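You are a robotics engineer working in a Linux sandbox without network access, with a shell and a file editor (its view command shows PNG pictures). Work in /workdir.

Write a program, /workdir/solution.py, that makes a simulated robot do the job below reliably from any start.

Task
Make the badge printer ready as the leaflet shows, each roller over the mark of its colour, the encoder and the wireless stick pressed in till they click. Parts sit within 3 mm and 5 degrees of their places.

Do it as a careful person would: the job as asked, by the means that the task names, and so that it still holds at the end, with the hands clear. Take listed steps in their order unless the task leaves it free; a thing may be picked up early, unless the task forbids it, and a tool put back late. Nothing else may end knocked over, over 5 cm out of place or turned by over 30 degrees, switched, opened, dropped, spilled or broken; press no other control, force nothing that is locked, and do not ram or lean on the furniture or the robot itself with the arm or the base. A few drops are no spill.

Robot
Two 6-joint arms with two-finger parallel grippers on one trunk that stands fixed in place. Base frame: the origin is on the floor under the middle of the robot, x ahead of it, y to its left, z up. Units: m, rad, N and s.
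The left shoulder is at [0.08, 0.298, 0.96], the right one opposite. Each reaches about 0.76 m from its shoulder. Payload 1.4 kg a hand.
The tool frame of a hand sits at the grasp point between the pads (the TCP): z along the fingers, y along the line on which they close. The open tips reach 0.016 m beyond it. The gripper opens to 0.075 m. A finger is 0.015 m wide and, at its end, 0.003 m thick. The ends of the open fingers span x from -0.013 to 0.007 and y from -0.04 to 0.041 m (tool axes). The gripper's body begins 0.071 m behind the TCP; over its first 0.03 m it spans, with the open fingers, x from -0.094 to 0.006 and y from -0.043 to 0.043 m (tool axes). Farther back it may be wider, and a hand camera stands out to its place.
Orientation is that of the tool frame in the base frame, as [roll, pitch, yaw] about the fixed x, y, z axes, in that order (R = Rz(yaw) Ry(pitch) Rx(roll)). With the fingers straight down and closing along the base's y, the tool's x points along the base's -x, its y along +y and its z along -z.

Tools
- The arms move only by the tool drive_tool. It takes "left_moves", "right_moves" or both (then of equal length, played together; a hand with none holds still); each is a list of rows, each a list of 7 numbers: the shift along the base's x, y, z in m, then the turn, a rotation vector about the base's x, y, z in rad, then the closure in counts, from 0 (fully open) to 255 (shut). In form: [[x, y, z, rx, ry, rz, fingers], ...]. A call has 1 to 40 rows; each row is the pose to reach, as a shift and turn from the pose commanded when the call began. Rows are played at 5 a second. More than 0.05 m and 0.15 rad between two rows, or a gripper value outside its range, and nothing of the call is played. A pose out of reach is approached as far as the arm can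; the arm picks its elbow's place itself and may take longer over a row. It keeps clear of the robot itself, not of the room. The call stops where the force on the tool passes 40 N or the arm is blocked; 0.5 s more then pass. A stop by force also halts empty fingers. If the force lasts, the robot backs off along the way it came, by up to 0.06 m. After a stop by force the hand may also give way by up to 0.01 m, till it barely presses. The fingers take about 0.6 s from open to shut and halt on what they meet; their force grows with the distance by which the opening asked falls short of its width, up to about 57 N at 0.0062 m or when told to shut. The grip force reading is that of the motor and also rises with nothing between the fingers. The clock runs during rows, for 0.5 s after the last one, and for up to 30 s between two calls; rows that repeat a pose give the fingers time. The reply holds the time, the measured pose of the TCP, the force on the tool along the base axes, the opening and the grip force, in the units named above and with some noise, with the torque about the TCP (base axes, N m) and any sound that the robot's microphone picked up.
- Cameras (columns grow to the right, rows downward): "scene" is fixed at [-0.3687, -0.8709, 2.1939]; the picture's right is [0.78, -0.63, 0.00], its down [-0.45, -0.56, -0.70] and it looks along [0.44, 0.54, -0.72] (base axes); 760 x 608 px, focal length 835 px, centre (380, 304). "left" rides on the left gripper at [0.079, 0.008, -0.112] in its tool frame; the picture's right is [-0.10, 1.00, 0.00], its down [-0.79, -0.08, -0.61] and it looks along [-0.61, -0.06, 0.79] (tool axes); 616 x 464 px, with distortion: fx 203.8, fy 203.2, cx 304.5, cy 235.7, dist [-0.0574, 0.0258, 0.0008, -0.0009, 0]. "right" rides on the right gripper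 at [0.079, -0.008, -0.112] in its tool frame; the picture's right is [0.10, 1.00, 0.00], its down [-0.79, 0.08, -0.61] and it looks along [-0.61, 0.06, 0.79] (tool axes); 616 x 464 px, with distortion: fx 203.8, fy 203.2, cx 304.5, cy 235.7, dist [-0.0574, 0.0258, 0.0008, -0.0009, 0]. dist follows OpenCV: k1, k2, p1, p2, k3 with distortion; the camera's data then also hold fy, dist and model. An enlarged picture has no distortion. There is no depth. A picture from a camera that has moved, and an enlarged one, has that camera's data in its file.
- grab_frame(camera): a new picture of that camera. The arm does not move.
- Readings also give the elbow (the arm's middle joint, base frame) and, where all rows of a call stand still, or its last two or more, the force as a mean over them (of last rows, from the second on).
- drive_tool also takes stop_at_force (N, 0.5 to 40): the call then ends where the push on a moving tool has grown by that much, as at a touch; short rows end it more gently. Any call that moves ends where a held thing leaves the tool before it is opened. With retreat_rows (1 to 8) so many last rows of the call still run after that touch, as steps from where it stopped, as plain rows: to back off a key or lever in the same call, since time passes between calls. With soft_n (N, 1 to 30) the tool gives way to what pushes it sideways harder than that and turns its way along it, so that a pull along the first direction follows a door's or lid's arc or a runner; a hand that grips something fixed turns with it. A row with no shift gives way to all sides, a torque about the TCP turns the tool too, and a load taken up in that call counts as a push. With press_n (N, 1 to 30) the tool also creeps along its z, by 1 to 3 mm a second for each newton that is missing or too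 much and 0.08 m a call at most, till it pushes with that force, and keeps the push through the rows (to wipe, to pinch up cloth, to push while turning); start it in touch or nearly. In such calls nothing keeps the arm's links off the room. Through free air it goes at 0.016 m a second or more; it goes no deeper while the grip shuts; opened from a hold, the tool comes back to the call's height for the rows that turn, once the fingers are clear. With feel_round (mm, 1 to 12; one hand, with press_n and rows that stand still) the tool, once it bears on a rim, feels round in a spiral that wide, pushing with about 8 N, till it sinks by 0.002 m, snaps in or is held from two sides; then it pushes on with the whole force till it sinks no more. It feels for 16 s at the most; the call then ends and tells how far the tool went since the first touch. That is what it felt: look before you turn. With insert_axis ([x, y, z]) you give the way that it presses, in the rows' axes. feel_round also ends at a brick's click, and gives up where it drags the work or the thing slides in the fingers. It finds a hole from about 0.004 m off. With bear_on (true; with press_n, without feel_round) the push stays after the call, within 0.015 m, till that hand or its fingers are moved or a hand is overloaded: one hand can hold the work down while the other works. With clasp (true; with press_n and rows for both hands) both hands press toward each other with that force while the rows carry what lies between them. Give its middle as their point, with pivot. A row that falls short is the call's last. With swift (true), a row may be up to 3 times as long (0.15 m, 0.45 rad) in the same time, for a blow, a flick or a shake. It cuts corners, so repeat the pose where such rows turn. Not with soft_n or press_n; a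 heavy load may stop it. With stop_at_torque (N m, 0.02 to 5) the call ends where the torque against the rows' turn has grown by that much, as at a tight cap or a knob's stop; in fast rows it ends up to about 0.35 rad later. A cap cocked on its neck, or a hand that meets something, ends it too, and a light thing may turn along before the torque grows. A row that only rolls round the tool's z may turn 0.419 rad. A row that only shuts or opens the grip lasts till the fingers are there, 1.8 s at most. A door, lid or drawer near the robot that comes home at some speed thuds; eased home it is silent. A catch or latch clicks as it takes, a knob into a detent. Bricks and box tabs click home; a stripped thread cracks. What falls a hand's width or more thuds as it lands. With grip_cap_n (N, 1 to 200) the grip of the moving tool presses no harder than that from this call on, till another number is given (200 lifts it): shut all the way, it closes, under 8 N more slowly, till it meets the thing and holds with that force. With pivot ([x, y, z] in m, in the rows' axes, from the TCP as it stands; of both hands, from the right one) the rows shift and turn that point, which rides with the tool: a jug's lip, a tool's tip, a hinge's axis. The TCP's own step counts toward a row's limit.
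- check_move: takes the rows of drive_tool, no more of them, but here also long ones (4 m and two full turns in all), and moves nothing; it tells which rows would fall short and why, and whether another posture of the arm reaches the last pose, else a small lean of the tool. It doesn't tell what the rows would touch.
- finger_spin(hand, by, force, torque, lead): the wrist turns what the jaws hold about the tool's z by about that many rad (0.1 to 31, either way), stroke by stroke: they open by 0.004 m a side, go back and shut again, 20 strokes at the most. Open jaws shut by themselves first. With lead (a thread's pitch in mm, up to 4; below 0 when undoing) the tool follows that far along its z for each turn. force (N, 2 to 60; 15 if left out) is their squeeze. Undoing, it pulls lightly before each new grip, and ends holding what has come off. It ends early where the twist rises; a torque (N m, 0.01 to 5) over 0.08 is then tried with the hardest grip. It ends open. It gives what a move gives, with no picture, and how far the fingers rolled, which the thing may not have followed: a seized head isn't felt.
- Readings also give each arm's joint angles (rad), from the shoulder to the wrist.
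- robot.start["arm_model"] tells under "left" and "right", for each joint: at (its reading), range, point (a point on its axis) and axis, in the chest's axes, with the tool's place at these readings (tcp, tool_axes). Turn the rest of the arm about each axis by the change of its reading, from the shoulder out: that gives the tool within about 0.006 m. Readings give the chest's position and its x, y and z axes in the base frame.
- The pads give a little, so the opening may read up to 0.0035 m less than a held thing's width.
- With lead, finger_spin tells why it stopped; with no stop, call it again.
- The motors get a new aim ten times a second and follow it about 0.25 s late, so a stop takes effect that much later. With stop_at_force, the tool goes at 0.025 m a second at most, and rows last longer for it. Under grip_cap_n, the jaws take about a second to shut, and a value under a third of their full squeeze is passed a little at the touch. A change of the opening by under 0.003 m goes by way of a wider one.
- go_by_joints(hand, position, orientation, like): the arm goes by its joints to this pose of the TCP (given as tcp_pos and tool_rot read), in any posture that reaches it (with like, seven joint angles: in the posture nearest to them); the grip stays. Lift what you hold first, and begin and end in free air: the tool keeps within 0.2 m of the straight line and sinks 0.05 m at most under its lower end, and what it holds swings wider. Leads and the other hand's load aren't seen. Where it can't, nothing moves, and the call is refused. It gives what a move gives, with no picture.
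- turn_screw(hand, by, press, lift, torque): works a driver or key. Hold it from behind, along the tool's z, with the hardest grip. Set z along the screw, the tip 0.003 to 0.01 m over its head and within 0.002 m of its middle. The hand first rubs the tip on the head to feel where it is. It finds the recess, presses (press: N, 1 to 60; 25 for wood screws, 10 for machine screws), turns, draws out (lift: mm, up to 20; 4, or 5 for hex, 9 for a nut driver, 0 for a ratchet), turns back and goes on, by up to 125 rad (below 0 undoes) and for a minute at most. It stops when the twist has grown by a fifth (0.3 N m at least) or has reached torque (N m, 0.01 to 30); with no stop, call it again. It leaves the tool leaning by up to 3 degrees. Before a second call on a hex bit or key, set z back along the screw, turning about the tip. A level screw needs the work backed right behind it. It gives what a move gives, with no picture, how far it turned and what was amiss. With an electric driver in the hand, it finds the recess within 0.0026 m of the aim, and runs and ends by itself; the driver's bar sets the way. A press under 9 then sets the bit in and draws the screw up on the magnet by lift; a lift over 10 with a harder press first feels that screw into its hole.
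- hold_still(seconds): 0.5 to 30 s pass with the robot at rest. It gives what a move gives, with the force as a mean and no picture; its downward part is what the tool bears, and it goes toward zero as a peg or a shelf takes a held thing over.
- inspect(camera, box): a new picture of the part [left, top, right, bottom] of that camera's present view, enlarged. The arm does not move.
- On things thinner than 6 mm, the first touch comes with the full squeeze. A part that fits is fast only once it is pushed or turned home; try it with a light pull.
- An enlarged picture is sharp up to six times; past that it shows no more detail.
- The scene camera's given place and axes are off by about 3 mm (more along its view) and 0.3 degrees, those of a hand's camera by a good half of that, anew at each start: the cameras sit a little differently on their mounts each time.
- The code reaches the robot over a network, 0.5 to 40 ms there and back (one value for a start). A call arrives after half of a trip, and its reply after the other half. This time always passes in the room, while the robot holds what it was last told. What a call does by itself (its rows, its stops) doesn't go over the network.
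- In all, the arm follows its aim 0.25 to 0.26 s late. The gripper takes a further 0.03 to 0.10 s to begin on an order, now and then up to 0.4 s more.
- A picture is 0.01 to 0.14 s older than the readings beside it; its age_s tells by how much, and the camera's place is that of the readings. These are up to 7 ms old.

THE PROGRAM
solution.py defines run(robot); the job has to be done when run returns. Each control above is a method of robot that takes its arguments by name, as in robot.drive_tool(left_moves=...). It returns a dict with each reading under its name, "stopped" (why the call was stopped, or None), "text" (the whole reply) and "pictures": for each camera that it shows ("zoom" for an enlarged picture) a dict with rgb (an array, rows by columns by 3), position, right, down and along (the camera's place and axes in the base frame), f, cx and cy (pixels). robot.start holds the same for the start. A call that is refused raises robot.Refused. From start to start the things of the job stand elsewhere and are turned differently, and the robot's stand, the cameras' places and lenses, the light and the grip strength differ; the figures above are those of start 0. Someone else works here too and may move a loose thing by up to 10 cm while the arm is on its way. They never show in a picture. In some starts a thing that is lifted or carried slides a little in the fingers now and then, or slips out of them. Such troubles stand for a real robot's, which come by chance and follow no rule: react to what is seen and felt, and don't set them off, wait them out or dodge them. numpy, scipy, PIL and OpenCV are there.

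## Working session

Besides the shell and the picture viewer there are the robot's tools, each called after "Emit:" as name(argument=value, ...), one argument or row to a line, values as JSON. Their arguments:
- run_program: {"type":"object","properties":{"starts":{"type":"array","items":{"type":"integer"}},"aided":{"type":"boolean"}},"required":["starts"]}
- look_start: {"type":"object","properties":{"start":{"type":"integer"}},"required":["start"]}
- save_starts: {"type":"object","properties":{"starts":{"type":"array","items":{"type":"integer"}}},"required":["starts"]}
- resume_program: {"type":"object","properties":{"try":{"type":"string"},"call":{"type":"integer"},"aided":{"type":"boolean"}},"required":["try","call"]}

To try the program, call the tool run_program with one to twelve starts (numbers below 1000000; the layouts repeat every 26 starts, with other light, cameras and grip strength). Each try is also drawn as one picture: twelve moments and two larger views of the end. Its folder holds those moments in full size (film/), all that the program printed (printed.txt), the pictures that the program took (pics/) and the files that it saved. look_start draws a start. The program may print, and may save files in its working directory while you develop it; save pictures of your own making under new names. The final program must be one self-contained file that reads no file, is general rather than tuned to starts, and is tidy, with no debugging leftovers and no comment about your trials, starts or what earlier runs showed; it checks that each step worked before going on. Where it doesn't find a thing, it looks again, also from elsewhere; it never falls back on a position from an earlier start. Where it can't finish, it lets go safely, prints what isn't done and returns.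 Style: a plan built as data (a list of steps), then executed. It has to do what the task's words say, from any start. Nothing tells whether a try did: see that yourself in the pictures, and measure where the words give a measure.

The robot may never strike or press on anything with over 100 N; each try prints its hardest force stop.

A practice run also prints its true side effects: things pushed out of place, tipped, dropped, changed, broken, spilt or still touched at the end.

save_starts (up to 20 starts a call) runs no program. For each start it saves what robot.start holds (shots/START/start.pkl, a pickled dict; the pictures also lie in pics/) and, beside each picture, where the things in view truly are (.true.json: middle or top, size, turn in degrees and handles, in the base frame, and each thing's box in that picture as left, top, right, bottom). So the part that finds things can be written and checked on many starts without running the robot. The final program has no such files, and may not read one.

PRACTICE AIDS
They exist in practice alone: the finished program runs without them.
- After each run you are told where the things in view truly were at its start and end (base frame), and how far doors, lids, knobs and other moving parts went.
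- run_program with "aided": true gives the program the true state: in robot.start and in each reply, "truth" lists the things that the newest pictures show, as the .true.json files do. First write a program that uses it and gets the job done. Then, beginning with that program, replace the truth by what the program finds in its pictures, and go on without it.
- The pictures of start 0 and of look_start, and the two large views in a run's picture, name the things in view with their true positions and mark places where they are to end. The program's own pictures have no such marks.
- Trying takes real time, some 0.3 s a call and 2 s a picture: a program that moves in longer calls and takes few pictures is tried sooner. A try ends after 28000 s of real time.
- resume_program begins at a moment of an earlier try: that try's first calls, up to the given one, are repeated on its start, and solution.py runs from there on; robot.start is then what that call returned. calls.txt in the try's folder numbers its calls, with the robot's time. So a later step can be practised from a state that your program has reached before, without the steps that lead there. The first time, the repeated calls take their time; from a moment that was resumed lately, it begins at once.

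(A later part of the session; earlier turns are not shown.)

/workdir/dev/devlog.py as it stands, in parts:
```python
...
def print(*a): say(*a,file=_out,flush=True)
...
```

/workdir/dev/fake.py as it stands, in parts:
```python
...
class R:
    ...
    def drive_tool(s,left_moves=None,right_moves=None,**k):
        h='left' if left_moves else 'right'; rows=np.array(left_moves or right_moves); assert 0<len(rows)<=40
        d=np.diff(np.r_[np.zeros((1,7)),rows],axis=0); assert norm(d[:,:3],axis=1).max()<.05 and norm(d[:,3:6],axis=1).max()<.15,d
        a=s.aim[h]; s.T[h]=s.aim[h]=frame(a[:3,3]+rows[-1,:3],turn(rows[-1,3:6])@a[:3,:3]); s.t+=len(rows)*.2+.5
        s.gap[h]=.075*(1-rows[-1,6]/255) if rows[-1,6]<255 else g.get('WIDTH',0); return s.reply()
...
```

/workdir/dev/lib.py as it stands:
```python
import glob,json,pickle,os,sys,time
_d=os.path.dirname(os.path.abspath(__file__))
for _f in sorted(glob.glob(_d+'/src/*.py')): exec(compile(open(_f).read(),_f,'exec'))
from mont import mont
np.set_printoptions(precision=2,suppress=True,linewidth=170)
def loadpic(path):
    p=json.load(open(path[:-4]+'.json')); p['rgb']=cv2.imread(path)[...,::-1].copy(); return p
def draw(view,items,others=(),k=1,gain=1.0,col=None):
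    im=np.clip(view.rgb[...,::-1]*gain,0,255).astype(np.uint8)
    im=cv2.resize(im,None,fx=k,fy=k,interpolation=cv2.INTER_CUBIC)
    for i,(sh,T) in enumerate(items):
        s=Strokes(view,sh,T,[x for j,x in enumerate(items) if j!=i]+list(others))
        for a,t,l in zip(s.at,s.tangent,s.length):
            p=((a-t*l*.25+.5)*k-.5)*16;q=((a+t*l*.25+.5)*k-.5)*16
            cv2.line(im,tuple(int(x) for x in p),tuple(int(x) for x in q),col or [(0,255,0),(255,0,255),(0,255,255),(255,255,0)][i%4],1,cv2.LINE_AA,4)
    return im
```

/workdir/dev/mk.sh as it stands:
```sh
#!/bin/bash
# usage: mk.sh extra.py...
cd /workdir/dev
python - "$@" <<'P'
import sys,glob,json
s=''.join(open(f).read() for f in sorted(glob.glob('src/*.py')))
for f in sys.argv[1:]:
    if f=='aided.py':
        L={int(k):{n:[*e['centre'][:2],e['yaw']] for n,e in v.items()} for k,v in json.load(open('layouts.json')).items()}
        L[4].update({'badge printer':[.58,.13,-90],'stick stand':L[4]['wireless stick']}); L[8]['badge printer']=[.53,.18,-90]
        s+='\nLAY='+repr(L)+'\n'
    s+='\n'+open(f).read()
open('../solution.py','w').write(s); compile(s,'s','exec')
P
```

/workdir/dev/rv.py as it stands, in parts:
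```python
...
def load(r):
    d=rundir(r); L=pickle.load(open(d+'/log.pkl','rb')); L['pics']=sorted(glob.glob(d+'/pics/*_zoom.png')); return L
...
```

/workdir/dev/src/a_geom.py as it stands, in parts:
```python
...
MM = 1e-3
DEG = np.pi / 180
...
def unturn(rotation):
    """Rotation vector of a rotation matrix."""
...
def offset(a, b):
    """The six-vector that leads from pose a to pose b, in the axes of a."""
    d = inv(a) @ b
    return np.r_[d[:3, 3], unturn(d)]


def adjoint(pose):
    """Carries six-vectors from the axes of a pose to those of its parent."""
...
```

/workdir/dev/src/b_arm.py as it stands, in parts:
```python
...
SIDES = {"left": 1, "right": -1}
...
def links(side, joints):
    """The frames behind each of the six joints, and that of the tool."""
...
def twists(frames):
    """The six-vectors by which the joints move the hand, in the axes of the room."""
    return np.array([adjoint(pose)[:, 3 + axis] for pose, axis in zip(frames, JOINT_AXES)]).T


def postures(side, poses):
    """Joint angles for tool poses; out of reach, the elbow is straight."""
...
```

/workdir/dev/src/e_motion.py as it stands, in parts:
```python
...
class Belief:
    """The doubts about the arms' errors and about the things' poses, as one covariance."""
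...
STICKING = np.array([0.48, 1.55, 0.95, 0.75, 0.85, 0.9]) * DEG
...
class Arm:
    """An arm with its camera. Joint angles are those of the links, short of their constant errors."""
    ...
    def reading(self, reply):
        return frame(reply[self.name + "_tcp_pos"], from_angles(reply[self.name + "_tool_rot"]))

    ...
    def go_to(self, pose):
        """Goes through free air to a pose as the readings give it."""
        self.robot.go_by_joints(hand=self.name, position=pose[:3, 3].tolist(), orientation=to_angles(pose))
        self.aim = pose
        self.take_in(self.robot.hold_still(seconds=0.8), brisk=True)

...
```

```bash
cd /workdir/dev; cat > t26.py <<'E'
from rv import *
from scipy.optimize import minimize
D=pickle.load(open('t22.pkl','rb'))
def prep(d):
    M=d['moves']; P=[]
    for a,b in zip(d['rec'],d['rec'][1:]):
        ms=M[a['k']+1:b['k']+1]
        if not ms or len(ms)>4 or any(m['pace']>.015 or not m['free'] or m['arm']!=M[a['k']]['arm'] for m in ms) or not M[a['k']]['free'] or ms[0]['held']!=M[a['k']]['held']: continue
        side=SIDES[ms[0]['arm']]; E=[]
        for r in (a,b):
            T=r['cam']@inv(d['mount'][ms[0]['arm']]); E.append(offset(links(side,M[r['k']]['motors'])[-1],T))
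        fr=links(side,M[b['k']]['motors']); J=adjoint(inv(fr[-1]))@twists(fr)
        P.append((a['k'],b['k'],E[1]-E[0],J,M[a['k']]['pace']>.015))
    return P
def states(M,p,lead):
    S=[]; last={}; st={}
    for m in M:
        a=m['arm']; step=m['motors']-last.get(a,m['motors']); s=st.get(a,np.zeros(6))
        s=np.clip(s-step,-p,p)
        if m['pace']>.015: s=np.where(abs(step)>.6*DEG,np.sign(step)*lead*p,s)
        st[a]=s; last[a]=m['motors']; S.append(s)
    return S
W=np.r_[[1/(.4*MM)]*3,[1/(.1*DEG)]*3]
PP={s:prep(d) for s,d in D.items()}
def cost(x,ss,show=False):
    p=np.abs(x[:6])*DEG; c=0; R=[]
    for s in ss:
        S=states(D[s]['moves'],p,np.clip(x[6:12],-1,1))
        for ka,kb,e,J,br in PP[s]:
            r=e-J@(S[kb]-S[ka]); c+=np.log(1+np.sum((r*W)**2)/6); R.append(np.r_[r[:3]/MM,r[3:]/DEG,br])
    if show:
        R=np.array(R)
        for br in (0,1): print('   brisk',br,(R[:,6]==br).sum(),'rms',np.sqrt((R[R[:,6]==br,:6]**2).mean(0)),'mean',R[R[:,6]==br,:6].mean(0))
    return c
for ss in ([0],[2],[5],[9],[0,2,5,9]):
    x=np.r_[.2,.1,.1,.1,.1,.1,np.ones(6)*.5]
    for it in range(3):
        for k in range(12):
            g=np.arange(0,.45,.02) if k<6 else np.arange(-1,1.01,.25)
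            x[k]=min(g,key=lambda v:cost(np.r_[x[:k],v,x[k+1:]],ss))
    print(ss,x,'%.1f'%cost(x,ss),'none %.1f'%cost(x*0,ss)); cost(x,ss,True)
cost(x*0,ss,True)
E
python t26.py
```

```text
[0] [ 0.1   0.    0.04  0.04  0.04  0.02 -0.25 -1.   -0.5   0.5  -1.   -1.  ] 38.1 none 44.5
   brisk 0 21 rms [3.95 1.27 2.05 0.2  0.36 0.27] mean [ 0.74 -0.32  0.26  0.07  0.06  0.01]
   brisk 1 9 rms [0.97 0.73 0.66 0.11 0.09 0.14] mean [-0.14 -0.25 -0.11  0.01  0.01  0.01]
[2] [ 0.06  0.02  0.02  0.    0.04  0.02  0.25 -0.75 -0.5  -1.    0.    1.  ] 39.1 none 43.0
   brisk 0 33 rms [0.64 0.58 0.56 0.14 0.12 0.14] mean [ 0.   -0.04 -0.01  0.    0.02 -0.  ]
   brisk 1 8 rms [0.85 0.84 0.76 0.24 0.1  0.18] mean [ 0.17  0.02 -0.33  0.08  0.04  0.  ]
[5] [ 0.1   0.02  0.04  0.06  0.02  0.04  0.75  0.    0.5   0.   -1.   -1.  ] 22.9 none 26.0
   brisk 0 23 rms [0.35 0.37 0.28 0.11 0.1  0.04] mean [-0.08  0.03 -0.02  0.02  0.03 -0.01]
   brisk 1 11 rms [0.64 0.7  0.41 0.19 0.11 0.1 ] mean [-0.36  0.37  0.12 -0.04 -0.02 -0.03]
[9] [ 0.06  0.    0.02  0.02  0.    0.02  0.5  -1.    0.75  0.   -1.   -1.  ] 20.4 none 21.4
   brisk 0 12 rms [0.21 0.62 0.4  0.1  0.12 0.08] mean [-0.05 -0.18 -0.15 -0.04  0.03  0.01]
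   brisk 1 10 rms [0.59 1.24 0.59 0.16 0.14 0.19] mean [-0.19  0.26  0.33  0.02  0.04 -0.01]
[0, 2, 5, 9] [ 0.06  0.02  0.02  0.02  0.02  0.02  0.25  0.5   0.5  -0.25 -1.   -1.  ] 123.9 none 134.8
   brisk 0 89 rms [1.96 0.83 1.12 0.15 0.2  0.16] mean [ 0.14 -0.13  0.03  0.02  0.03  0.  ]
   brisk 1 38 rms [0.78 0.85 0.64 0.18 0.11 0.15] mean [-0.12  0.08  0.05  0.02  0.02 -0.  ]
   brisk 0 89 rms [1.92 0.96 1.12 0.16 0.2  0.18] mean [ 0.15 -0.16  0.09  0.02  0.04  0.01]
   brisk 1 38 rms [0.81 0.79 0.6  0.19 0.12 0.15] mean [-0.06  0.02 -0.09  0.01  0.01  0.  ]
```

```bash
cd /workdir/dev; cat > t27.py <<'E'
from rv import *
D=pickle.load(open('t22.pkl','rb'))
for s,d in D.items():
    M=d['moves']; out=[]
    for a,b in zip(d['rec'],d['rec'][1:]):
        ms=M[a['k']+1:b['k']+1]
        if not ms or len(ms)>2 or any(m['pace']>.015 or m['arm']!=M[a['k']]['arm'] for m in ms) or not M[b['k']]['free'] or not M[a['k']]['free']: continue
        side=SIDES[ms[0]['arm']]; E=[]
        for r in (a,b):
            T=r['cam']@inv(d['mount'][ms[0]['arm']]); E.append(offset(links(side,M[r['k']]['motors'])[-1],T))
        fr=links(side,M[b['k']]['motors']); J=adjoint(inv(fr[-1]))@twists(fr)
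        W=np.r_[[1/(.3*MM)]*3,[1/(.08*DEG)]*3]; A=J*W[:,None]
        x=np.linalg.solve(A.T@A+np.eye(6)/(.3*DEG)**2,A.T@((E[1]-E[0])*W))/DEG
        dq=np.diff([m['motors'] for m in M[a['k']-1:b['k']+1]],axis=0)/DEG
        out.append('%s%s prev %6.1f  dq1 %-12s e1 %5.2f | dq5 %5.1f %-10s e5 %5.2f'%(s,ms[0]['arm'][0],dq[0,0],' '.join('%.2f'%v for v in dq[1:,0]),x[0],dq[0,4],' '.join('%.1f'%v for v in dq[1:,4]),x[4]))
    print('\n'.join(out))
E
python t27.py
```

```text
0l prev  -18.3  dq1 -0.64        e1 -0.06 | dq5  -1.4 0.1        e5 -0.13
0l prev    0.1  dq1 0.05         e1 -0.06 | dq5   0.0 -0.0       e5 -0.02
0l prev  -33.8  dq1 0.45         e1  0.05 | dq5  -2.8 0.4        e5 -0.01
0l prev   -8.2  dq1 -0.92        e1 -0.03 | dq5   3.1 -2.3       e5 -0.02
0l prev  -53.4  dq1 1.15         e1 -0.34 | dq5  -0.4 2.2        e5 -0.20
0l prev    1.1  dq1 -0.08 -0.03  e1  0.24 | dq5   2.2 0.2 -0.0   e5  0.25
0l prev  -38.8  dq1 0.19         e1 -0.11 | dq5 -23.1 -0.5       e5  0.07
0r prev   39.2  dq1 -0.99        e1 -0.04 | dq5  59.3 -1.2       e5 -0.02
0r prev   -0.0  dq1 -0.05 0.03   e1  0.31 | dq5  -0.5 0.4 0.1    e5  0.85
0l prev   13.3  dq1 0.11         e1 -0.10 | dq5  10.6 0.9        e5  0.03
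0l prev   -0.5  dq1 -0.02        e1 -0.02 | dq5  -0.7 -0.4       e5  0.10
0l prev   -0.0  dq1 0.08 -0.02   e1 -0.05 | dq5  -0.4 -0.2 0.1   e5 -0.08
0l prev   46.7  dq1 0.03         e1 -0.10 | dq5  -1.3 0.6        e5 -0.15
0l prev    0.0  dq1 0.01 0.05    e1 -0.08 | dq5   0.6 -0.3 -0.0  e5  0.05
0l prev   21.3  dq1 0.01         e1 -0.06 | dq5   2.7 0.5        e5 -0.07
2l prev  -11.8  dq1 0.85         e1 -0.02 | dq5  -3.4 0.6        e5  0.10
2l prev  -24.0  dq1 0.37         e1 -0.03 | dq5 -10.1 0.6        e5  0.10
2l prev    0.4  dq1 -0.00 -0.04  e1  0.04 | dq5   0.6 -0.9 -0.1  e5 -0.04
2l prev    3.3  dq1 -0.85        e1  0.09 | dq5  67.5 -0.5       e5  0.04
2l prev   -0.8  dq1 0.08         e1 -0.19 | dq5  -0.5 -0.2       e5 -0.06
2l prev    0.1  dq1 0.03         e1 -0.19 | dq5  -0.5 0.0        e5  0.04
2r prev   -0.5  dq1 0.49         e1  0.03 | dq5 -16.8 -0.8       e5  0.09
2r prev    0.0  dq1 -0.01 0.05   e1 -0.04 | dq5   1.4 -0.9 0.4   e5 -0.00
2r prev   17.7  dq1 -0.02        e1  0.08 | dq5  -0.5 1.4        e5  0.03
2r prev    0.3  dq1 -0.01        e1  0.07 | dq5   1.2 0.1        e5  0.04
2r prev   47.9  dq1 -1.19        e1  0.04 | dq5  32.8 -1.3       e5  0.24
2r prev   -0.0  dq1 0.02 -0.02   e1 -0.01 | dq5   0.3 -0.9 0.5   e5 -0.07
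2r prev   -0.6  dq1 -0.00        e1  0.02 | dq5  -1.0 -0.6       e5  0.17
2r prev   -0.1  dq1 -0.29        e1 -0.09 | dq5  29.7 -0.1       e5 -0.09
2r prev   -0.3  dq1 0.00 -0.03   e1  0.02 | dq5  -0.1 -0.4 -0.4  e5  0.12
2r prev   -0.1  dq1 -0.03        e1  0.05 | dq5   0.1 0.0        e5  0.06
2r prev    0.1  dq1 -0.02 -0.01  e1  0.05 | dq5   0.7 -0.4 -0.2  e5  0.17
2l prev   34.2  dq1 0.71         e1 -0.29 | dq5   0.8 2.2        e5 -0.08
2l prev    0.0  dq1 0.04         e1  0.00 | dq5  -0.1 -0.1       e5  0.09
2l prev    0.0  dq1 -0.03        e1  0.02 | dq5  -0.1 -0.3       e5 -0.05
5l prev   -4.2  dq1 0.34         e1 -0.04 | dq5 -10.4 0.5        e5 -0.01
5l prev    0.3  dq1 -0.10 0.09   e1  0.01 | dq5   0.5 -0.9 0.1   e5  0.03
5l prev  -18.7  dq1 0.50         e1  0.02 | dq5 -18.0 0.7        e5 -0.16
5l prev   24.9  dq1 0.30         e1  0.03 | dq5  -0.6 1.3        e5 -0.01
5l prev  -36.6  dq1 0.68         e1  0.02 | dq5 -23.5 0.0        e5 -0.08
5l prev  -39.8  dq1 0.71         e1  0.06 | dq5 -10.2 0.6        e5  0.26
5l prev    0.7  dq1 -0.00 -0.06  e1  0.06 | dq5   0.6 0.3 -0.1   e5  0.11
5l prev    0.7  dq1 -0.08        e1  0.08 | dq5   1.5 0.4        e5  0.05
5r prev   15.2  dq1 -0.48        e1  0.17 | dq5   9.4 -0.1       e5  0.29
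5r prev   10.8  dq1 -0.31        e1  0.09 | dq5 -16.7 -0.4       e5 -0.04
5r prev    0.0  dq1 0.00         e1 -0.01 | dq5   0.1 0.3        e5  0.03
5r prev   33.6  dq1 -0.41        e1 -0.03 | dq5  22.5 0.3        e5  0.01
5r prev   -0.1  dq1 -0.02        e1  0.08 | dq5  -0.8 0.5        e5  0.14
5r prev   -0.0  dq1 0.05         e1  0.01 | dq5   0.2 0.5        e5  0.20
5l prev    5.4  dq1 -0.30        e1 -0.05 | dq5 -23.2 0.4        e5 -0.58
5l prev   -0.3  dq1 -0.05 -0.01  e1  0.12 | dq5   0.4 -0.3 -0.2  e5  0.21
5l prev   -0.0  dq1 0.03 0.06    e1 -0.13 | dq5  -0.2 0.3 0.2    e5 -0.16
5l prev   38.7  dq1 -0.51        e1 -0.00 | dq5  -8.9 0.5        e5 -0.02
5l prev   -0.5  dq1 0.07         e1 -0.04 | dq5   0.5 -0.7       e5  0.03
5l prev   25.6  dq1 -0.23        e1 -0.21 | dq5  -0.9 0.7        e5 -0.12
5l prev   -0.2  dq1 -0.04 -0.02  e1  0.05 | dq5   0.7 0.6 -0.7   e5  0.15
5l prev   -0.3  dq1 -0.02        e1 -0.02 | dq5   0.0 -0.1       e5 -0.06
9l prev    7.6  dq1 0.36         e1 -0.06 | dq5  -3.7 0.6        e5 -0.04
9l prev   -4.1  dq1 0.14         e1 -0.01 | dq5  -9.9 -0.6       e5  0.17
9l prev  -11.1  dq1 0.58         e1  0.08 | dq5  -8.5 0.6        e5  0.12
9l prev  -41.7  dq1 0.67         e1  0.16 | dq5  14.4 -0.4       e5 -0.00
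9r prev   22.1  dq1 -0.09        e1  0.14 | dq5  -4.7 -0.4       e5  0.21
9r prev    7.4  dq1 0.36         e1  0.12 | dq5 -35.6 0.1        e5  0.02
9r prev    0.4  dq1 -0.07        e1  0.19 | dq5   0.1 0.5        e5  0.39
9r prev   36.7  dq1 -0.42        e1 -0.09 | dq5  33.2 0.1        e5 -0.23
9r prev    1.6  dq1 -0.40        e1  0.14 | dq5  33.2 -0.7       e5 -0.20
9l prev   34.0  dq1 -0.68        e1 -0.27 | dq5   8.6 0.5        e5  0.04
9l prev   -0.0  dq1 0.06 -0.05   e1 -0.00 | dq5  -0.1 -0.6 -0.0  e5 -0.03
9l prev   21.1  dq1 -0.36        e1  0.06 | dq5   6.5 -0.3       e5  0.17
9l prev    0.0  dq1 -0.01        e1 -0.05 | dq5   0.0 -0.0       e5 -0.16
```

```bash
cd /workdir/runs; python - <<'E'
import re
for s in (0,2,5,9):
    L=open('012_start%d/log.txt'%s).read().split('\n'); cur=None; n=0
    for l in L:
        if l.startswith('PLAN'): cur=l; n=0; prevc=False
        m=re.match(r'  [lr] p(\d+)(c?)',l)
        if m:
            if m.group(2) and not prevc: n+=1
            prevc=bool(m.group(2))
        if l.startswith('DONE'): print(s,n,l[5:],re.sub(r' q\[.*?\]| to .*','',cur)[-45:])
E
awk '/PLAN card stack/,/DONE card stack/' 012_start2/log.txt | cut -c1-170 | sed -n '12,64p'
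```

```text
0 1 feed roller [0.6 -0.0 0.4 -0.0 0.2 0.5] er left cost0.3 w22 gaps 39 31 tilt5 -> tilt5
0 1 cleaning roller [0.0 0.0 0.3 -0.1 0.1 0.8] er left cost0.3 w16 gaps 34 25 tilt5 -> tilt5
0 1 encoder [-0.0 0.4 0.4 0.0 0.1 0.2]  left cost0.2 w30 gaps 48 39 tilt20 -> tilt20
0 1 ribbon cassette [0.4 0.3 -0.5 0.9 0.1 -0.2]  left cost0.7 w58 gaps 75 67 tilt15 -> tilt15
0 1 hood [-0.4 -0.2 -1.5 -0.2 -0.3 0.3]  left cost1.0 w56 gaps 74 65 tilt35 -> tilt35
0 2 card weight [0.0 0.0 0.0 0.0 0.0 -0.0] right cost2.0 w10 gaps 27 19 tilt40 -> tilt40
0 4 hopper lid [3.5 2.1 0.9 0.4 0.1 -0.7]  left cost1.7 w10 gaps 27 19 tilt40 -> tilt40
0 1 catcher [0.2 -0.2 0.3 -0.2 -0.1 0.3] er left cost0.0 w60 gaps 75 68 tilt0 -> tilt0
0 1 wireless stick [-1.0 1.5 0.2 0.7 -0.0 0.6] k left cost0.1 w9 gaps 27 18 tilt15 -> tilt15
2 1 feed roller [-0.1 0.7 0.7 0.0 0.3 -0.3]  left cost2.1 w22 gaps 39 27 tilt30 -> tilt30
2 1 cleaning roller [0.5 0.3 -0.4 -0.3 -0.0 0.1]  left cost1.6 w16 gaps 34 19 tilt35 -> tilt35
2 1 encoder [-0.4 -0.0 0.2 -0.2 -0.4 0.4]  left cost1.7 w18 gaps 36 21 tilt30 -> tilt30
2 2 ribbon cassette [0.4 0.6 -0.4 -0.4 0.3 0.1]  left cost2.3 w58 gaps 75 67 tilt35 -> tilt35
2 4 hood [-0.8 -0.8 0.4 -0.4 0.2 0.2]  left cost3.7 w14 gaps 32 23 tilt65 -> tilt65
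2 2 hopper [-0.5 -0.4 -0.9 0.2 0.1 -0.4]  right cost0.8 w2 gaps 19 11 tilt25 -> tilt25
2 4 card stack [-4.7 -1.1 0.2 0.2 -2.2 0.3] right cost1.5 w54 gaps 72 63 tilt35 -> tilt35
2 4 card weight [-0.0 0.0 0.1 0.0 0.0 0.0] right cost0.5 w28 gaps 46 37 tilt25 -> tilt25
2 4 hopper lid [5.8 -1.6 3.9 0.1 1.1 -0.3] right cost0.5 w36 gaps 54 45 tilt25 -> tilt25
2 4 catcher [-0.9 2.4 1.8 -4.4 0.6 -0.2] r left cost0.6 w3 gaps 20 11 tilt10 -> tilt10
5 1 feed roller [-1.1 0.6 0.2 0.0 -1.7 -0.0]  left cost1.8 w22 gaps 39 27 tilt20 -> tilt20
5 1 cleaning roller [-0.6 -0.5 0.2 -0.0 0.0 -0.1]  left cost0.7 w16 gaps 34 19 tilt25 -> tilt25
5 1 encoder [-0.2 -0.1 0.1 -0.2 -0.2 -0.2]  left cost1.1 w18 gaps 36 21 tilt25 -> tilt25
5 2 ribbon cassette [0.3 -0.3 -1.4 0.3 0.1 0.4]  left cost1.8 w29 gaps 47 38 tilt20 -> tilt20
5 4 hood [0.2 -0.5 -1.0 -0.1 -0.4 0.0]  left cost3.1 w56 gaps 74 65 tilt60 -> tilt60
5 1 hopper [0.6 0.4 -0.5 -0.1 -0.4 0.0]  right cost1.3 w2 gaps 19 11 tilt30 -> tilt30
5 1 card stack [0.2 0.2 0.8 0.3 -0.3 -0.2] right cost4.1 w54 gaps 72 63 tilt46 -> tilt45
5 3 card weight [-0.3 2.6 0.6 -0.4 0.0 -0.5] right cost1.7 w28 gaps 46 37 tilt40 -> tilt40
5 1 hopper lid [-0.1 -0.5 -0.4 0.1 -0.3 -0.1]  left cost1.7 w36 gaps 54 45 tilt40 -> tilt40
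5 1 catcher [-0.2 -0.0 0.1 0.4 -0.6 -0.1] her left cost0.5 w3 gaps 20 11 tilt5 -> tilt5
5 2 wireless stick [1.9 -1.8 1.2 2.7 -0.3 -1.3] ick left cost0.0 w9 gaps 27 18 tilt0 -> tilt0
9 1 feed roller [0.5 0.6 0.3 0.1 0.2 -0.1]  left cost2.2 w22 gaps 39 27 tilt30 -> tilt30
9 1 cleaning roller [0.1 -0.4 0.6 0.2 0.2 0.1]  left cost1.7 w16 gaps 34 19 tilt35 -> tilt35
9 2 encoder [0.3 -0.0 0.0 -0.1 0.3 -0.1]  left cost1.9 w18 gaps 36 21 tilt35 -> tilt35
9 1 ribbon cassette [0.5 -0.5 -0.9 0.1 -0.1 0.5]  left cost2.4 w29 gaps 47 38 tilt30 -> tilt30
9 1 hood [-0.4 -1.7 -2.5 -1.3 0.1 0.6]  left cost3.9 w14 gaps 32 23 tilt70 -> tilt70
9 1 hopper [1.0 -0.4 -1.3 -0.4 0.2 -0.2]  right cost1.0 w2 gaps 19 11 tilt25 -> tilt25
9 1 card stack [0.5 0.1 0.7 0.7 -0.1 -0.3] right cost2.2 w54 gaps 72 63 tilt31 -> tilt31
9 1 card weight [-1.5 -0.1 0.6 -0.0 -0.5 0.2] right cost0.6 w28 gaps 46 37 tilt30 -> tilt30
9 1 hopper lid [0.5 0.4 -0.1 0.1 0.1 -0.2] right cost0.6 w36 gaps 54 45 tilt30 -> tilt30
9 1 catcher [-0.5 -0.1 -0.4 -0.3 0.6 -0.3] r left cost0.7 w3 gaps 20 11 tilt20 -> tilt20
9 1 wireless stick [-0.6 0.2 -0.2 0.3 -1.4 -0.2]  left cost0.2 w18 gaps 36 27 tilt20 -> tilt20
    pic73 card stack q0.97 n60 d[0.0 0.4 -0.1 1.3 -0.1 0.0] sd[0.9 4.4 4.0 7.0 1.2 1.2] 0.0s
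    pic73 printer q0.81 n55 d[0.8 0.6 1.1 0.1 -0.2 -0.0] sd[1.7 1.6 1.4 0.3 0.3 0.3] 0.1s
    pic73 hood q0.65 n13 d[0.6 0.4 -0.2 -0.0 0.1 -0.0] sd[0.5 0.6 0.6 0.3 0.3 0.2] 0.0s
    pic73 hopper q0.00 n0 d[-0.0 0.0 0.0 0.0 0.0 -0.0] sd[0.4 0.4 0.5 0.3 0.3 0.2] 0.0s
  r p8 dq[-0.0 1.1 1.5 -2.4 1.1 0.1] miss[0.0 -0.4 1.0 -0.5 0.0 0.2] mm[-0.9 -0.2 -0.9] F[-3.8 -0.7 -2.2] gap53.6 t471 REL[0.8 0.4 54.1 -0.3 -0.1 179.8]
    pic74 card stack q0.97 n55 d[0.0 0.0 -0.0 0.1 0.0 0.0] sd[0.2 0.3 0.3 0.5 0.3 0.3] 0.0s
    pic74 card stack q0.97 n55 d[0.0 0.1 -0.0 0.4 0.0 0.0] sd[0.9 4.4 4.0 7.0 1.2 1.2] 0.0s
    pic74 printer q0.69 n61 d[-0.1 0.2 1.7 0.1 -0.1 0.0] sd[0.6 0.6 0.8 0.2 0.2 0.2] 0.1s
    pic74 hood q0.77 n26 d[-0.0 -0.0 0.0 0.0 -0.0 -0.0] sd[0.4 0.4 0.5 0.3 0.2 0.2] 0.0s
    pic74 hopper q0.00 n0 d[-0.0 -0.0 0.0 -0.0 -0.0 -0.0] sd[0.4 0.4 0.5 0.3 0.3 0.2] 0.0s
  r p5 dq[0.0 -0.3 0.0 0.0 0.0 0.0] miss[-0.0 0.3 -0.5 0.2 -0.0 -0.0] mm[0.7 0.1 -0.3] F[-0.4 0.3 -0.8] gap53.6 t473 REL[-0.6 0.0 55.7 0.2 -0.1 179.9]
  r p5 dq[0.0 0.0 0.0 0.0 0.0 -0.4] miss[0.0 -0.0 -0.8 0.3 0.0 -0.3] mm[1.3 0.5 3.6] F[1.2 -0.2 -1.4] gap53.6 t475 REL[-1.9 -0.5 59.4 -1.6 0.0 -179.5]
  r p5 dq[0.0 0.4 0.0 0.4 0.2 0.5] miss[0.0 0.6 -0.2 0.1 0.0 -0.1] mm[-0.8 -0.1 -4.6] F[-0.9 0.5 -1.3] gap53.6 t476 REL[0.9 0.3 50.5 0.9 0.6 -179.9]
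  r p5 dq[0.0 -0.5 0.0 0.0 0.0 0.2] miss[0.0 0.1 -0.3 0.0 -0.0 -0.1] mm[0.5 0.1 0.1] F[1.2 0.2 -2.0] gap53.6 t478 REL[-0.6 0.1 55.2 -0.1 0.5 -179.9]
    pic75 card stack q0.93 n53 d[0.0 0.0 -0.1 -0.1 0.0 -0.1] sd[0.2 0.3 0.3 0.5 0.3 0.3] 0.0s
    pic75 card stack q0.94 n54 d[0.1 0.0 -0.2 -0.3 -0.1 -0.1] sd[0.9 4.4 4.0 7.0 1.2 1.2] 0.0s
    pic75 printer q0.77 n61 d[-0.6 0.5 -0.9 0.0 0.0 0.1] sd[0.7 0.8 0.7 0.2 0.2 0.2] 0.1s
    pic75 hood q0.60 n20 d[0.2 -0.1 -0.1 0.1 0.0 -0.0] sd[0.4 0.4 0.5 0.2 0.2 0.2] 0.0s
    pic75 hopper q0.00 n0 d[-0.2 -0.0 -0.1 0.0 -0.1 -0.0] sd[0.4 0.4 0.5 0.3 0.3 0.2] 0.0s
  r p5 dq[0.0 0.3 0.0 0.0 -0.1 -0.2] miss[-0.0 -0.4 -0.4 -0.1 0.1 0.2] mm[2.1 -0.2 5.0] F[-4.4 -0.5 -1.6] gap53.6 t480 REL[-2.7 0.4 59.0 1.0 -0.5 180.0]
  r p5 dq[0.0 0.5 0.0 0.5 -0.2 0.0] miss[0.0 -0.1 0.3 0.2 0.2 0.0] mm[-1.6 -0.6 -1.1] F[-2.2 -0.4 -2.6] gap53.6 t481 REL[1.6 1.0 53.9 -1.2 -0.7 179.9]
  r p5 dq[0.0 0.0 0.0 -0.5 -0.2 0.0] miss[0.0 -0.0 -1.6 0.5 0.2 0.0] mm[3.5 0.3 7.3] F[2.1 -0.2 -1.0] gap53.6 t483 REL[-4.1 -0.1 61.9 1.3 -0.3 179.9]
  r p5 dq[0.0 0.7 0.0 0.7 0.0 0.0] miss[0.0 1.1 -0.0 0.1 -0.1 0.0] mm[-1.6 -0.1 -9.3] F[4.6 0.4 -1.3] gap53.6 t484 REL[2.0 0.6 45.9 -2.8 -0.7 179.9]
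    pic76 card stack q0.93 n49 d[0.0 0.0 -0.0 0.2 0.0 0.1] sd[0.2 0.3 0.3 0.5 0.3 0.3] 0.0s
    pic76 card stack q0.95 n51 d[-0.0 0.2 -0.1 0.8 0.1 0.2] sd[0.9 4.4 4.0 7.0 1.2 1.2] 0.0s
    pic76 printer q0.75 n67 d[1.0 -0.5 0.9 0.0 -0.1 -0.1] sd[0.8 1.0 0.7 0.2 0.2 0.2] 0.1s
    pic76 hood q0.79 n28 d[0.2 0.1 -0.0 0.0 0.0 -0.0] sd[0.4 0.4 0.5 0.2 0.2 0.2] 0.0s
    pic76 hopper q0.03 n0 d[0.0 0.0 -0.0 -0.0 -0.0 -0.0] sd[0.4 0.4 0.4 0.3 0.3 0.2] 0.0s
  r p5 dq[0.0 -1.3 0.0 0.0 0.2 0.2] miss[0.0 -0.5 0.9 -0.2 0.0 0.5] mm[-1.4 -0.2 -0.0] F[3.0 -0.5 -1.7] gap53.6 t487 REL[1.6 0.5 55.7 -1.8 -0.7 179.6]
  r p5 dq[0.0 0.0 0.0 -0.6 0.0 -0.5] miss[0.0 -0.1 -0.9 0.2 0.0 0.4] mm[2.6 0.7 5.1] F[2.0 0.3 -1.0] gap53.6 t489 REL[-3.1 -0.5 61.1 0.4 -0.5 179.7]
  r p5 dq[0.0 0.6 0.0 0.5 0.1 -0.4] miss[0.0 0.5 -0.4 0.5 -0.1 -0.2] mm[-1.2 0.1 -2.7] F[1.6 0.0 -1.6] gap53.6 t490 REL[1.3 0.0 52.4 1.7 0.8 -179.8]
  r p5 dq[0.0 -0.5 0.0 0.0 0.2 0.4] miss[0.0 0.6 -1.5 0.6 -0.0 -0.3] mm[1.7 0.7 1.8] F[1.6 -0.8 -2.1] gap53.6 t492 REL[-1.9 -0.4 58.5 0.4 0.8 -179.9]
    pic77 card stack q0.94 n55 d[-0.0 0.0 -0.0 -0.1 0.0 -0.1] sd[0.2 0.3 0.3 0.5 0.3 0.3] 0.0s
    pic77 card stack q0.94 n55 d[0.0 0.0 -0.1 -0.3 -0.1 -0.1] sd[0.9 4.4 4.0 7.0 1.2 1.2] 0.0s
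    pic77 printer q0.81 n64 d[-0.6 1.6 0.8 0.1 -0.1 0.2] sd[0.8 1.0 0.7 0.2 0.2 0.2] 0.1s
    pic77 hood q0.78 n25 d[0.1 0.1 0.0 0.0 0.0 0.0] sd[0.4 0.4 0.5 0.2 0.2 0.2] 0.0s
    pic77 hopper q0.80 n7 d[0.3 0.0 0.2 -0.0 0.1 0.0] sd[0.4 0.4 0.5 0.3 0.3 0.2] 0.0s
  r p5 dq[0.0 0.4 0.0 0.4 -0.4 -0.2] miss[-0.0 1.1 -1.3 0.9 0.3 -0.1] mm[-0.2 -0.8 -4.9] F[3.4 0.1 -1.2] gap53.6 t494 REL[0.2 1.1 50.3 2.5 1.3 -179.9]
  r p5 dq[0.0 -0.4 0.0 0.0 -0.4 0.0] miss[-0.0 0.3 -0.8 0.5 -0.2 -0.0] mm[0.3 0.2 1.3] F[3.1 0.6 -0.5] gap53.6 t496 REL[-0.6 -0.1 55.7 2.1 0.3 -179.8]
  r p5 dq[0.0 0.0 0.0 0.0 0.1 -0.2] miss[0.0 -0.3 -0.4 -0.3 -0.1 0.2] mm[2.7 0.7 5.0] F[-2.3 0.4 -2.4] gap53.6 t497 REL[-3.6 -0.6 60.5 0.5 0.1 -179.8]
  r p5 dq[0.0 0.5 0.0 0.7 0.1 0.0] miss[0.0 0.8 0.2 -0.1 0.0 0.0] mm[-1.2 -0.3 -7.9] F[3.3 0.1 -1.5] gap53.6 t499 REL[1.4 0.5 47.4 3.7 0.8 -179.8]
  r p4c dq[0.0 0.9 0.3 -1.2 0.0 0.0] miss[-0.0 -0.9 -0.6 -0.3 -0.6 0.0] mm[3.8 1.6 11.7] F[1.4 0.5 -0.1] gap53.6 t502 REL[-4.6 -1.8 50.2 1.2 -0.5 -179.8]
    pic78 card stack q0.97 n53 d[-0.0 -0.0 0.0 0.0 -0.0 0.0] sd[0.2 0.3 0.3 0.5 0.3 0.3] 0.0s
    pic78 card stack q0.97 n53 d[-0.0 -0.0 0.1 0.2 0.0 0.1] sd[0.9 4.4 4.0 7.0 1.2 1.2] 0.0s
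    pic78 printer q0.69 n56 d[-1.7 0.7 -2.7 -0.1 0.1 0.1] sd[0.8 1.0 0.7 0.2 0.2 0.2] 0.1s
    pic78 hood q0.75 n24 d[0.4 0.4 0.1 -0.1 0.1 -0.0] sd[0.4 0.4 0.5 0.2 0.2 0.2] 0.0s
    pic78 hopper q0.57 n10 d[-0.3 0.2 -0.2 -0.1 -0.0 0.0] sd[0.4 0.4 0.4 0.3 0.3 0.2] 0.0s
  r p8 dq[-0.0 0.0 -0.2 0.1 -0.0 -0.0] miss[0.0 -0.3 0.5 -0.6 -0.4 0.0] mm[0.5 0.9 1.4] F[0.9 -0.5 -1.5] gap53.6 t503 REL[-5.9 -1.7 54.5 0.4 -1.6 -179.9]
  r p8 dq[0.1 -3.6 6.4 -3.0 1.0 0.2] miss[-0.1 0.7 -1.2 0.6 -0.0 -0.1] mm[1.2 -0.5 -0.7] F[3.8 0.0 -1.0] gap53.6 t506 REL[-1.3 0.6 54.2 -0.1 0.0 180.0]
    pic79 card stack q0.94 n54 d[0.0 0.0 -0.0 -0.1 -0.0 -0.1] sd[0.2 0.3 0.3 0.5 0.3 0.3] 0.0s
    pic79 card stack q0.94 n54 d[0.1 0.0 -0.1 -0.3 -0.1 -0.1] sd[0.9 4.4 4.0 7.0 1.2 1.2] 0.0s
    pic79 printer q0.75 n62 d[0.1 -1.0 0.0 0.0 -0.0 -0.0] sd[0.9 1.1 0.7 0.2 0.2 0.2] 0.1s
    pic79 hood q0.68 n23 d[-0.1 0.1 -0.1 -0.1 -0.0 -0.0] sd[0.4 0.4 0.5 0.2 0.2 0.2] 0.0s
```

```bash
cd /workdir/dev; cat > t28.py <<'E'
from rv import *
f6=lambda v:' '.join('%5.2f'%x for x in v)
for s in (0,2,5,9):
  L=load('012_start%d'%s); M=L['moves']
  groups={}
  for i,m in enumerate(M):
    if m['pace']==.005:
        groups.setdefault((m['arm'][0],(m['held'] or '')[-6:],tuple(np.round(m['q0'][[0]]/DEG/15))),[]).append(m)
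  for g,ms in groups.items():
    if len(ms)<5: continue
    dq=np.array([m['want']-m['q0'] for m in ms])/DEG; miss=np.array([m['got']-m['want'] for m in ms])/DEG; still=np.abs(dq)<1e-6
    print(s,g[0],g[1].ljust(6),'%3d'%len(ms),'q',np.round(ms[0]['q0']/DEG).astype(int)[1:5],'drift',f6([miss[still[:,k],k].mean() if still[:,k].any() else 0 for k in (1,2,3)]),'rms',f6([np.sqrt((miss[still[:,k],k]**2).mean()) if still[:,k].any() else 0 for k in (1,2,3)]),'| moved over',f6([(miss*np.sign(dq))[~still[:,k],k].mean() if (~still[:,k]).any() else 0 for k in (1,2,3)]),'| sag',f6(ms[0]['sag'][1:4]/DEG),'st',f6(ms[0]['st'][1:4]/DEG))
E
python t28.py; cat fr.py
```

```text
0 l roller   9 q [53 44 76  0] drift -0.00  0.00  0.00 rms  0.05  0.20  0.00 | moved over -0.25  0.00 -0.16 | sag  0.03 -0.26 -0.07 st  1.50  0.88  0.84
0 l ncoder   6 q [46 55 73 19] drift  0.01  0.02 -0.02 rms  0.02  0.10  0.06 | moved over -0.24  0.00  0.00 | sag  0.00 -0.10 -0.07 st  1.63  0.84  0.96
0 r          5 q [ 31 104  36 -37] drift  0.01 -0.02  0.00 rms  0.02  0.06  0.00 | moved over  0.06  0.00  0.01 | sag -0.01 -0.26  0.02 st  1.54  0.95  0.81
0 r weight  30 q [75 10 63 22] drift  0.39 -0.10 -0.13 rms  0.82  1.62  0.49 | moved over -0.03  0.00 -0.00 | sag  0.11 -0.07 -0.27 st  1.55  0.91  0.69
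0 l          7 q [ 25 123   2 -29] drift  0.01  0.05 -0.06 rms  0.02  0.07  0.07 | moved over -0.00  0.00  0.30 | sag  0.18 -0.31 -0.09 st  1.47  0.94  1.00
0 l er lid  35 q [ 62  37  42 -17] drift  0.01 -0.00  0.01 rms  0.07  0.29  0.13 | moved over -0.20  0.00 -0.06 | sag  0.17 -0.47  0.14 st  1.42  0.82  0.88
2 l          6 q [ 25 110  17 -12] drift  0.01  0.04  0.00 rms  0.02  0.05  0.00 | moved over  0.00  0.00  0.08 | sag -0.05 -0.10 -0.06 st  1.55  0.90  0.75
2 l          5 q [ 51  67  46 -28] drift -0.02 -0.01  0.02 rms  0.02  0.03  0.04 | moved over  0.16  0.00  0.05 | sag -0.04 -0.20  0.05 st  1.61  0.92  0.84
2 l ssette   6 q [68 21 82 31] drift -0.13 -0.09 -0.01 rms  0.13  0.51  0.13 | moved over  0.06  0.00 -0.12 | sag -0.04 -0.37 -0.01 st  1.57  0.81  0.67
2 l hood    17 q [60 28 64 60] drift -0.01 -0.24 -0.06 rms  0.04  0.38  0.25 | moved over  0.02  0.00 -0.01 | sag  0.11 -0.07 -0.30 st  1.56  0.91  0.91
2 r          6 q [ 13 116  53  23] drift  0.01  0.03 -0.00 rms  0.02  0.05  0.01 | moved over -0.03  0.00  0.10 | sag -0.01 -0.08 -0.11 st  1.55  0.95  0.80
2 r  stack  45 q [ 63  29  81 -35] drift -0.04 -0.33  0.02 rms  0.19  0.73  0.34 | moved over  0.10  0.00  0.02 | sag  0.20 -0.43  0.19 st  1.67  0.80  0.78
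2 r weight  11 q [53 34 66  7] drift  0.01 -0.13  0.07 rms  0.05  0.26  0.13 | moved over -0.13  0.00 -0.12 | sag -0.04 -0.34 -0.08 st  1.57  0.89  0.70
2 r er lid  24 q [55 32 68  7] drift  0.01 -0.11 -0.03 rms  0.05  0.27  0.10 | moved over  0.08  0.00  0.02 | sag  0.06 -0.00 -0.21 st  1.73  0.72  0.71
2 l atcher  10 q [56 42 79 11] drift  0.00  0.04  0.03 rms  0.01  0.14  0.13 | moved over -0.12  0.00 -0.38 | sag  0.08 -0.13  0.02 st  1.52  0.91  0.86
2 l atcher  18 q [60 33 88  8] drift  0.01  0.01 -0.01 rms  0.04  0.15  0.11 | moved over -0.06  0.00  0.13 | sag  0.01 -0.23  0.14 st  1.65  0.97  0.94
5 l hood    11 q [ 24  95  -1 -18] drift  0.00 -0.02 -0.01 rms  0.03  0.04  0.04 | moved over  0.08  0.00 -0.00 | sag  0.25 -0.26  0.23 st  1.44  0.85  0.97
5 r  stack  13 q [ 60  28  63 -38] drift  0.01  0.12 -0.04 rms  0.09  0.41  0.19 | moved over  0.09  0.00 -0.01 | sag -0.08 -0.05 -0.11 st  1.50  0.97  0.83
5 r weight  25 q [53 40 50 21] drift -0.01 -0.06  0.03 rms  0.04  0.18  0.13 | moved over -0.01  0.00  0.11 | sag  0.02 -0.12 -0.07 st  1.53  0.95  0.84
5 l er lid  12 q [ 55  37  53 -18] drift -0.00  0.01 -0.01 rms  0.01  0.08  0.07 | moved over  0.00  0.00  0.00 | sag  0.02 -0.16  0.18 st  1.42  0.90  1.05
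9 l ncoder  16 q [ 60  36  55 -18] drift  0.02  0.09 -0.03 rms  0.05  0.26  0.13 | moved over -0.14  0.00  0.08 | sag -0.02 -0.16 -0.14 st  1.53  1.01  1.06
9 l ssette   8 q [ 57  33  63 -14] drift -0.03  0.08 -0.13 rms  0.07  0.22  0.13 | moved over -0.27  0.00  0.09 | sag  0.11 -0.20  0.03 st  1.60  1.03  0.97
9 r          5 q [ 14 125  19  11] drift  0.00 -0.05  0.00 rms  0.00  0.10  0.00 | moved over  0.00 -0.16 -0.04 | sag -0.19 -0.04 -0.15 st  1.53  1.00  0.86
9 r er lid   8 q [50 41 60 10] drift  0.01 -0.00 -0.02 rms  0.03  0.13  0.05 | moved over  0.06  0.00  0.12 | sag -0.04 -0.23 -0.04 st  1.56  0.93  0.96
9 l          8 q [ 60  43  63 -14] drift  0.07 -0.01 -0.02 rms  0.10  0.11  0.11 | moved over -0.01  0.08  0.13 | sag  0.11 -0.21  0.19 st  1.41  1.10  1.06
9 l atcher  12 q [57 37 68 -5] drift  0.04 -0.12 -0.09 rms  0.08  0.32  0.12 | moved over  0.01  0.00  0.04 | sag -0.02 -0.45  0.24 st  1.55  1.06  0.98
9 l  stick  11 q [45 57 59 -8] drift -0.01  0.01  0.01 rms  0.01  0.03  0.04 | moved over  0.07  0.00 -0.24 | sag -0.07 -0.20  0.03 st  1.60  0.98  0.86
from rv import *
L=load(sys.argv[1]); M=[m for m in L['moves'] if m['free']]
for arm in sys.argv[2:]:
  for j in range(6):
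    print(arm,'J%d'%(j+1))
    for w in (1,-1):
        o=[]
        for m in M:
            if m['arm']!=arm or m['way'][j]!=w or abs(m['want'][j]-m['q0'][j])<(0.3*DEG): continue
            lead=m['want'][j]+w*PLAY[j]+m['sag'][j]+w*m['st'][j]-m['motors'][j]
            r=norm(links(SIDES[arm],m['motors'])[-1][:2,3]-SHOULDER[:2]*(1,SIDES[arm]))
            o.append('%.1f%s%s'%(lead/DEG,{28:'F',8:'',5:'s'}[round(m['pace']*1000)],('@%d'%(r*100) if j==1 else '')+(':'+m['held'].split()[-1][:3] if m['held'] and j in(1,2,3) else '')))
        print('  ',w,' '.join(o))
```

```bash
cd /workdir/dev; cat > exp5.py <<'E'
import pickle
def run(robot):
    arm=Arm(robot,'left',Belief()); R=[]; rng=np.random.default_rng(0)
    def go(aims):
        poses=links(1,np.array(aims))[-1]
        rows=[[*(p[:3,3]-arm.aim[:3,3]),*unturn(p[:3,:3]@arm.aim[:3,:3].T),255] for p in poses]
        r=robot.drive_tool(left_moves=[[float(x) for x in row[:6]]+[255] for row in rows]); arm.aim=poses[-1]
        R.append(dict(aims=np.array(aims),reply={k:v for k,v in r.items() if k!='pictures'}))
        return postures(1,arm.reading(r))
    for q in ([20,50,28,70,20,10],[20,45,18,75,20,10],[20,35,60,50,20,10]):
        q=np.array(q)*DEG; arm.go_to(links(1,q)[-1]); m=go([q]*3)
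        for i in range(24):
            step=rng.normal(size=6)*.5*DEG*(rng.random(6)<.4)
            rest=m+step+np.array([0,-.35,-.15,0,0,0])*DEG; lead=rest+np.sign(step)*STICKING*(1,1.3,1,1,1,1)
            go([lead]*4); m=go([rest]*2)
    pickle.dump(R,open('log.pkl','wb'))
E
./mk.sh exp5.py
```

```text
(no output)
```

Emit:
run_program(
  starts=[2],
  aided=true,
)

```text
start 2: the program ran to its end; ended at 176 s after 153 calls; force stops 0; side effects: none; picture: runs/013_start2/film.png
truly, at the start (base frame, m): feed roller middle [0.443, 0.209, 0.757], turned -85.0 degrees; cleaning roller middle [0.439, 0.257, 0.757], turned -85.0 degrees; ribbon cassette middle [0.437, 0.389, 0.754], turned -105.0 degrees; printer hood middle [0.695, 0.375, 0.78], turned -1.0 degrees; card hopper middle [0.379, -0.238, 0.766], turned 11.0 degrees; blank card stack middle [0.501, -0.24, 0.75], turned -94.0 degrees; card weight middle [0.444, -0.435, 0.75], turned 136.0 degrees; hopper lid middle [0.429, -0.12, 0.751], turned -11.0 degrees; card catcher middle [0.649, -0.232, 0.754], turned 56.0 degrees; card encoder middle [0.441, -0.011, 0.75], turned -72.0 degrees; wireless stick middle [0.48, 0.092, 0.769], turned -98.0 degrees; roller rest middle [0.441, 0.232, 0.752], turned -85.0 degrees; badge printer middle [0.58, 0.03, 0.79], turned -90.0 degrees; stick stand middle [0.48, 0.092, 0.749], turned -98.0 degrees
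truly, at the end (base frame, m): feed roller middle [0.443, 0.209, 0.757], turned -85.0 degrees; cleaning roller middle [0.439, 0.257, 0.757], turned -85.0 degrees; ribbon cassette middle [0.437, 0.389, 0.754], turned -105.0 degrees; printer hood middle [0.695, 0.375, 0.78], turned -1.0 degrees; card hopper middle [0.379, -0.238, 0.766], turned 11.0 degrees; blank card stack middle [0.501, -0.24, 0.75], turned -94.0 degrees; card weight middle [0.444, -0.435, 0.75], turned 136.0 degrees; hopper lid middle [0.429, -0.12, 0.751], turned -11.0 degrees; card catcher middle [0.649, -0.232, 0.754], turned 56.0 degrees; card encoder middle [0.441, -0.011, 0.75], turned -72.0 degrees; wireless stick middle [0.48, 0.092, 0.769], turned -98.0 degrees; roller rest middle [0.441, 0.232, 0.752], turned -85.0 degrees; stick stand middle [0.48, 0.092, 0.749], turned -98.0 degrees; badge printer middle [0.58, 0.03, 0.79], turned -90.0 degrees
```

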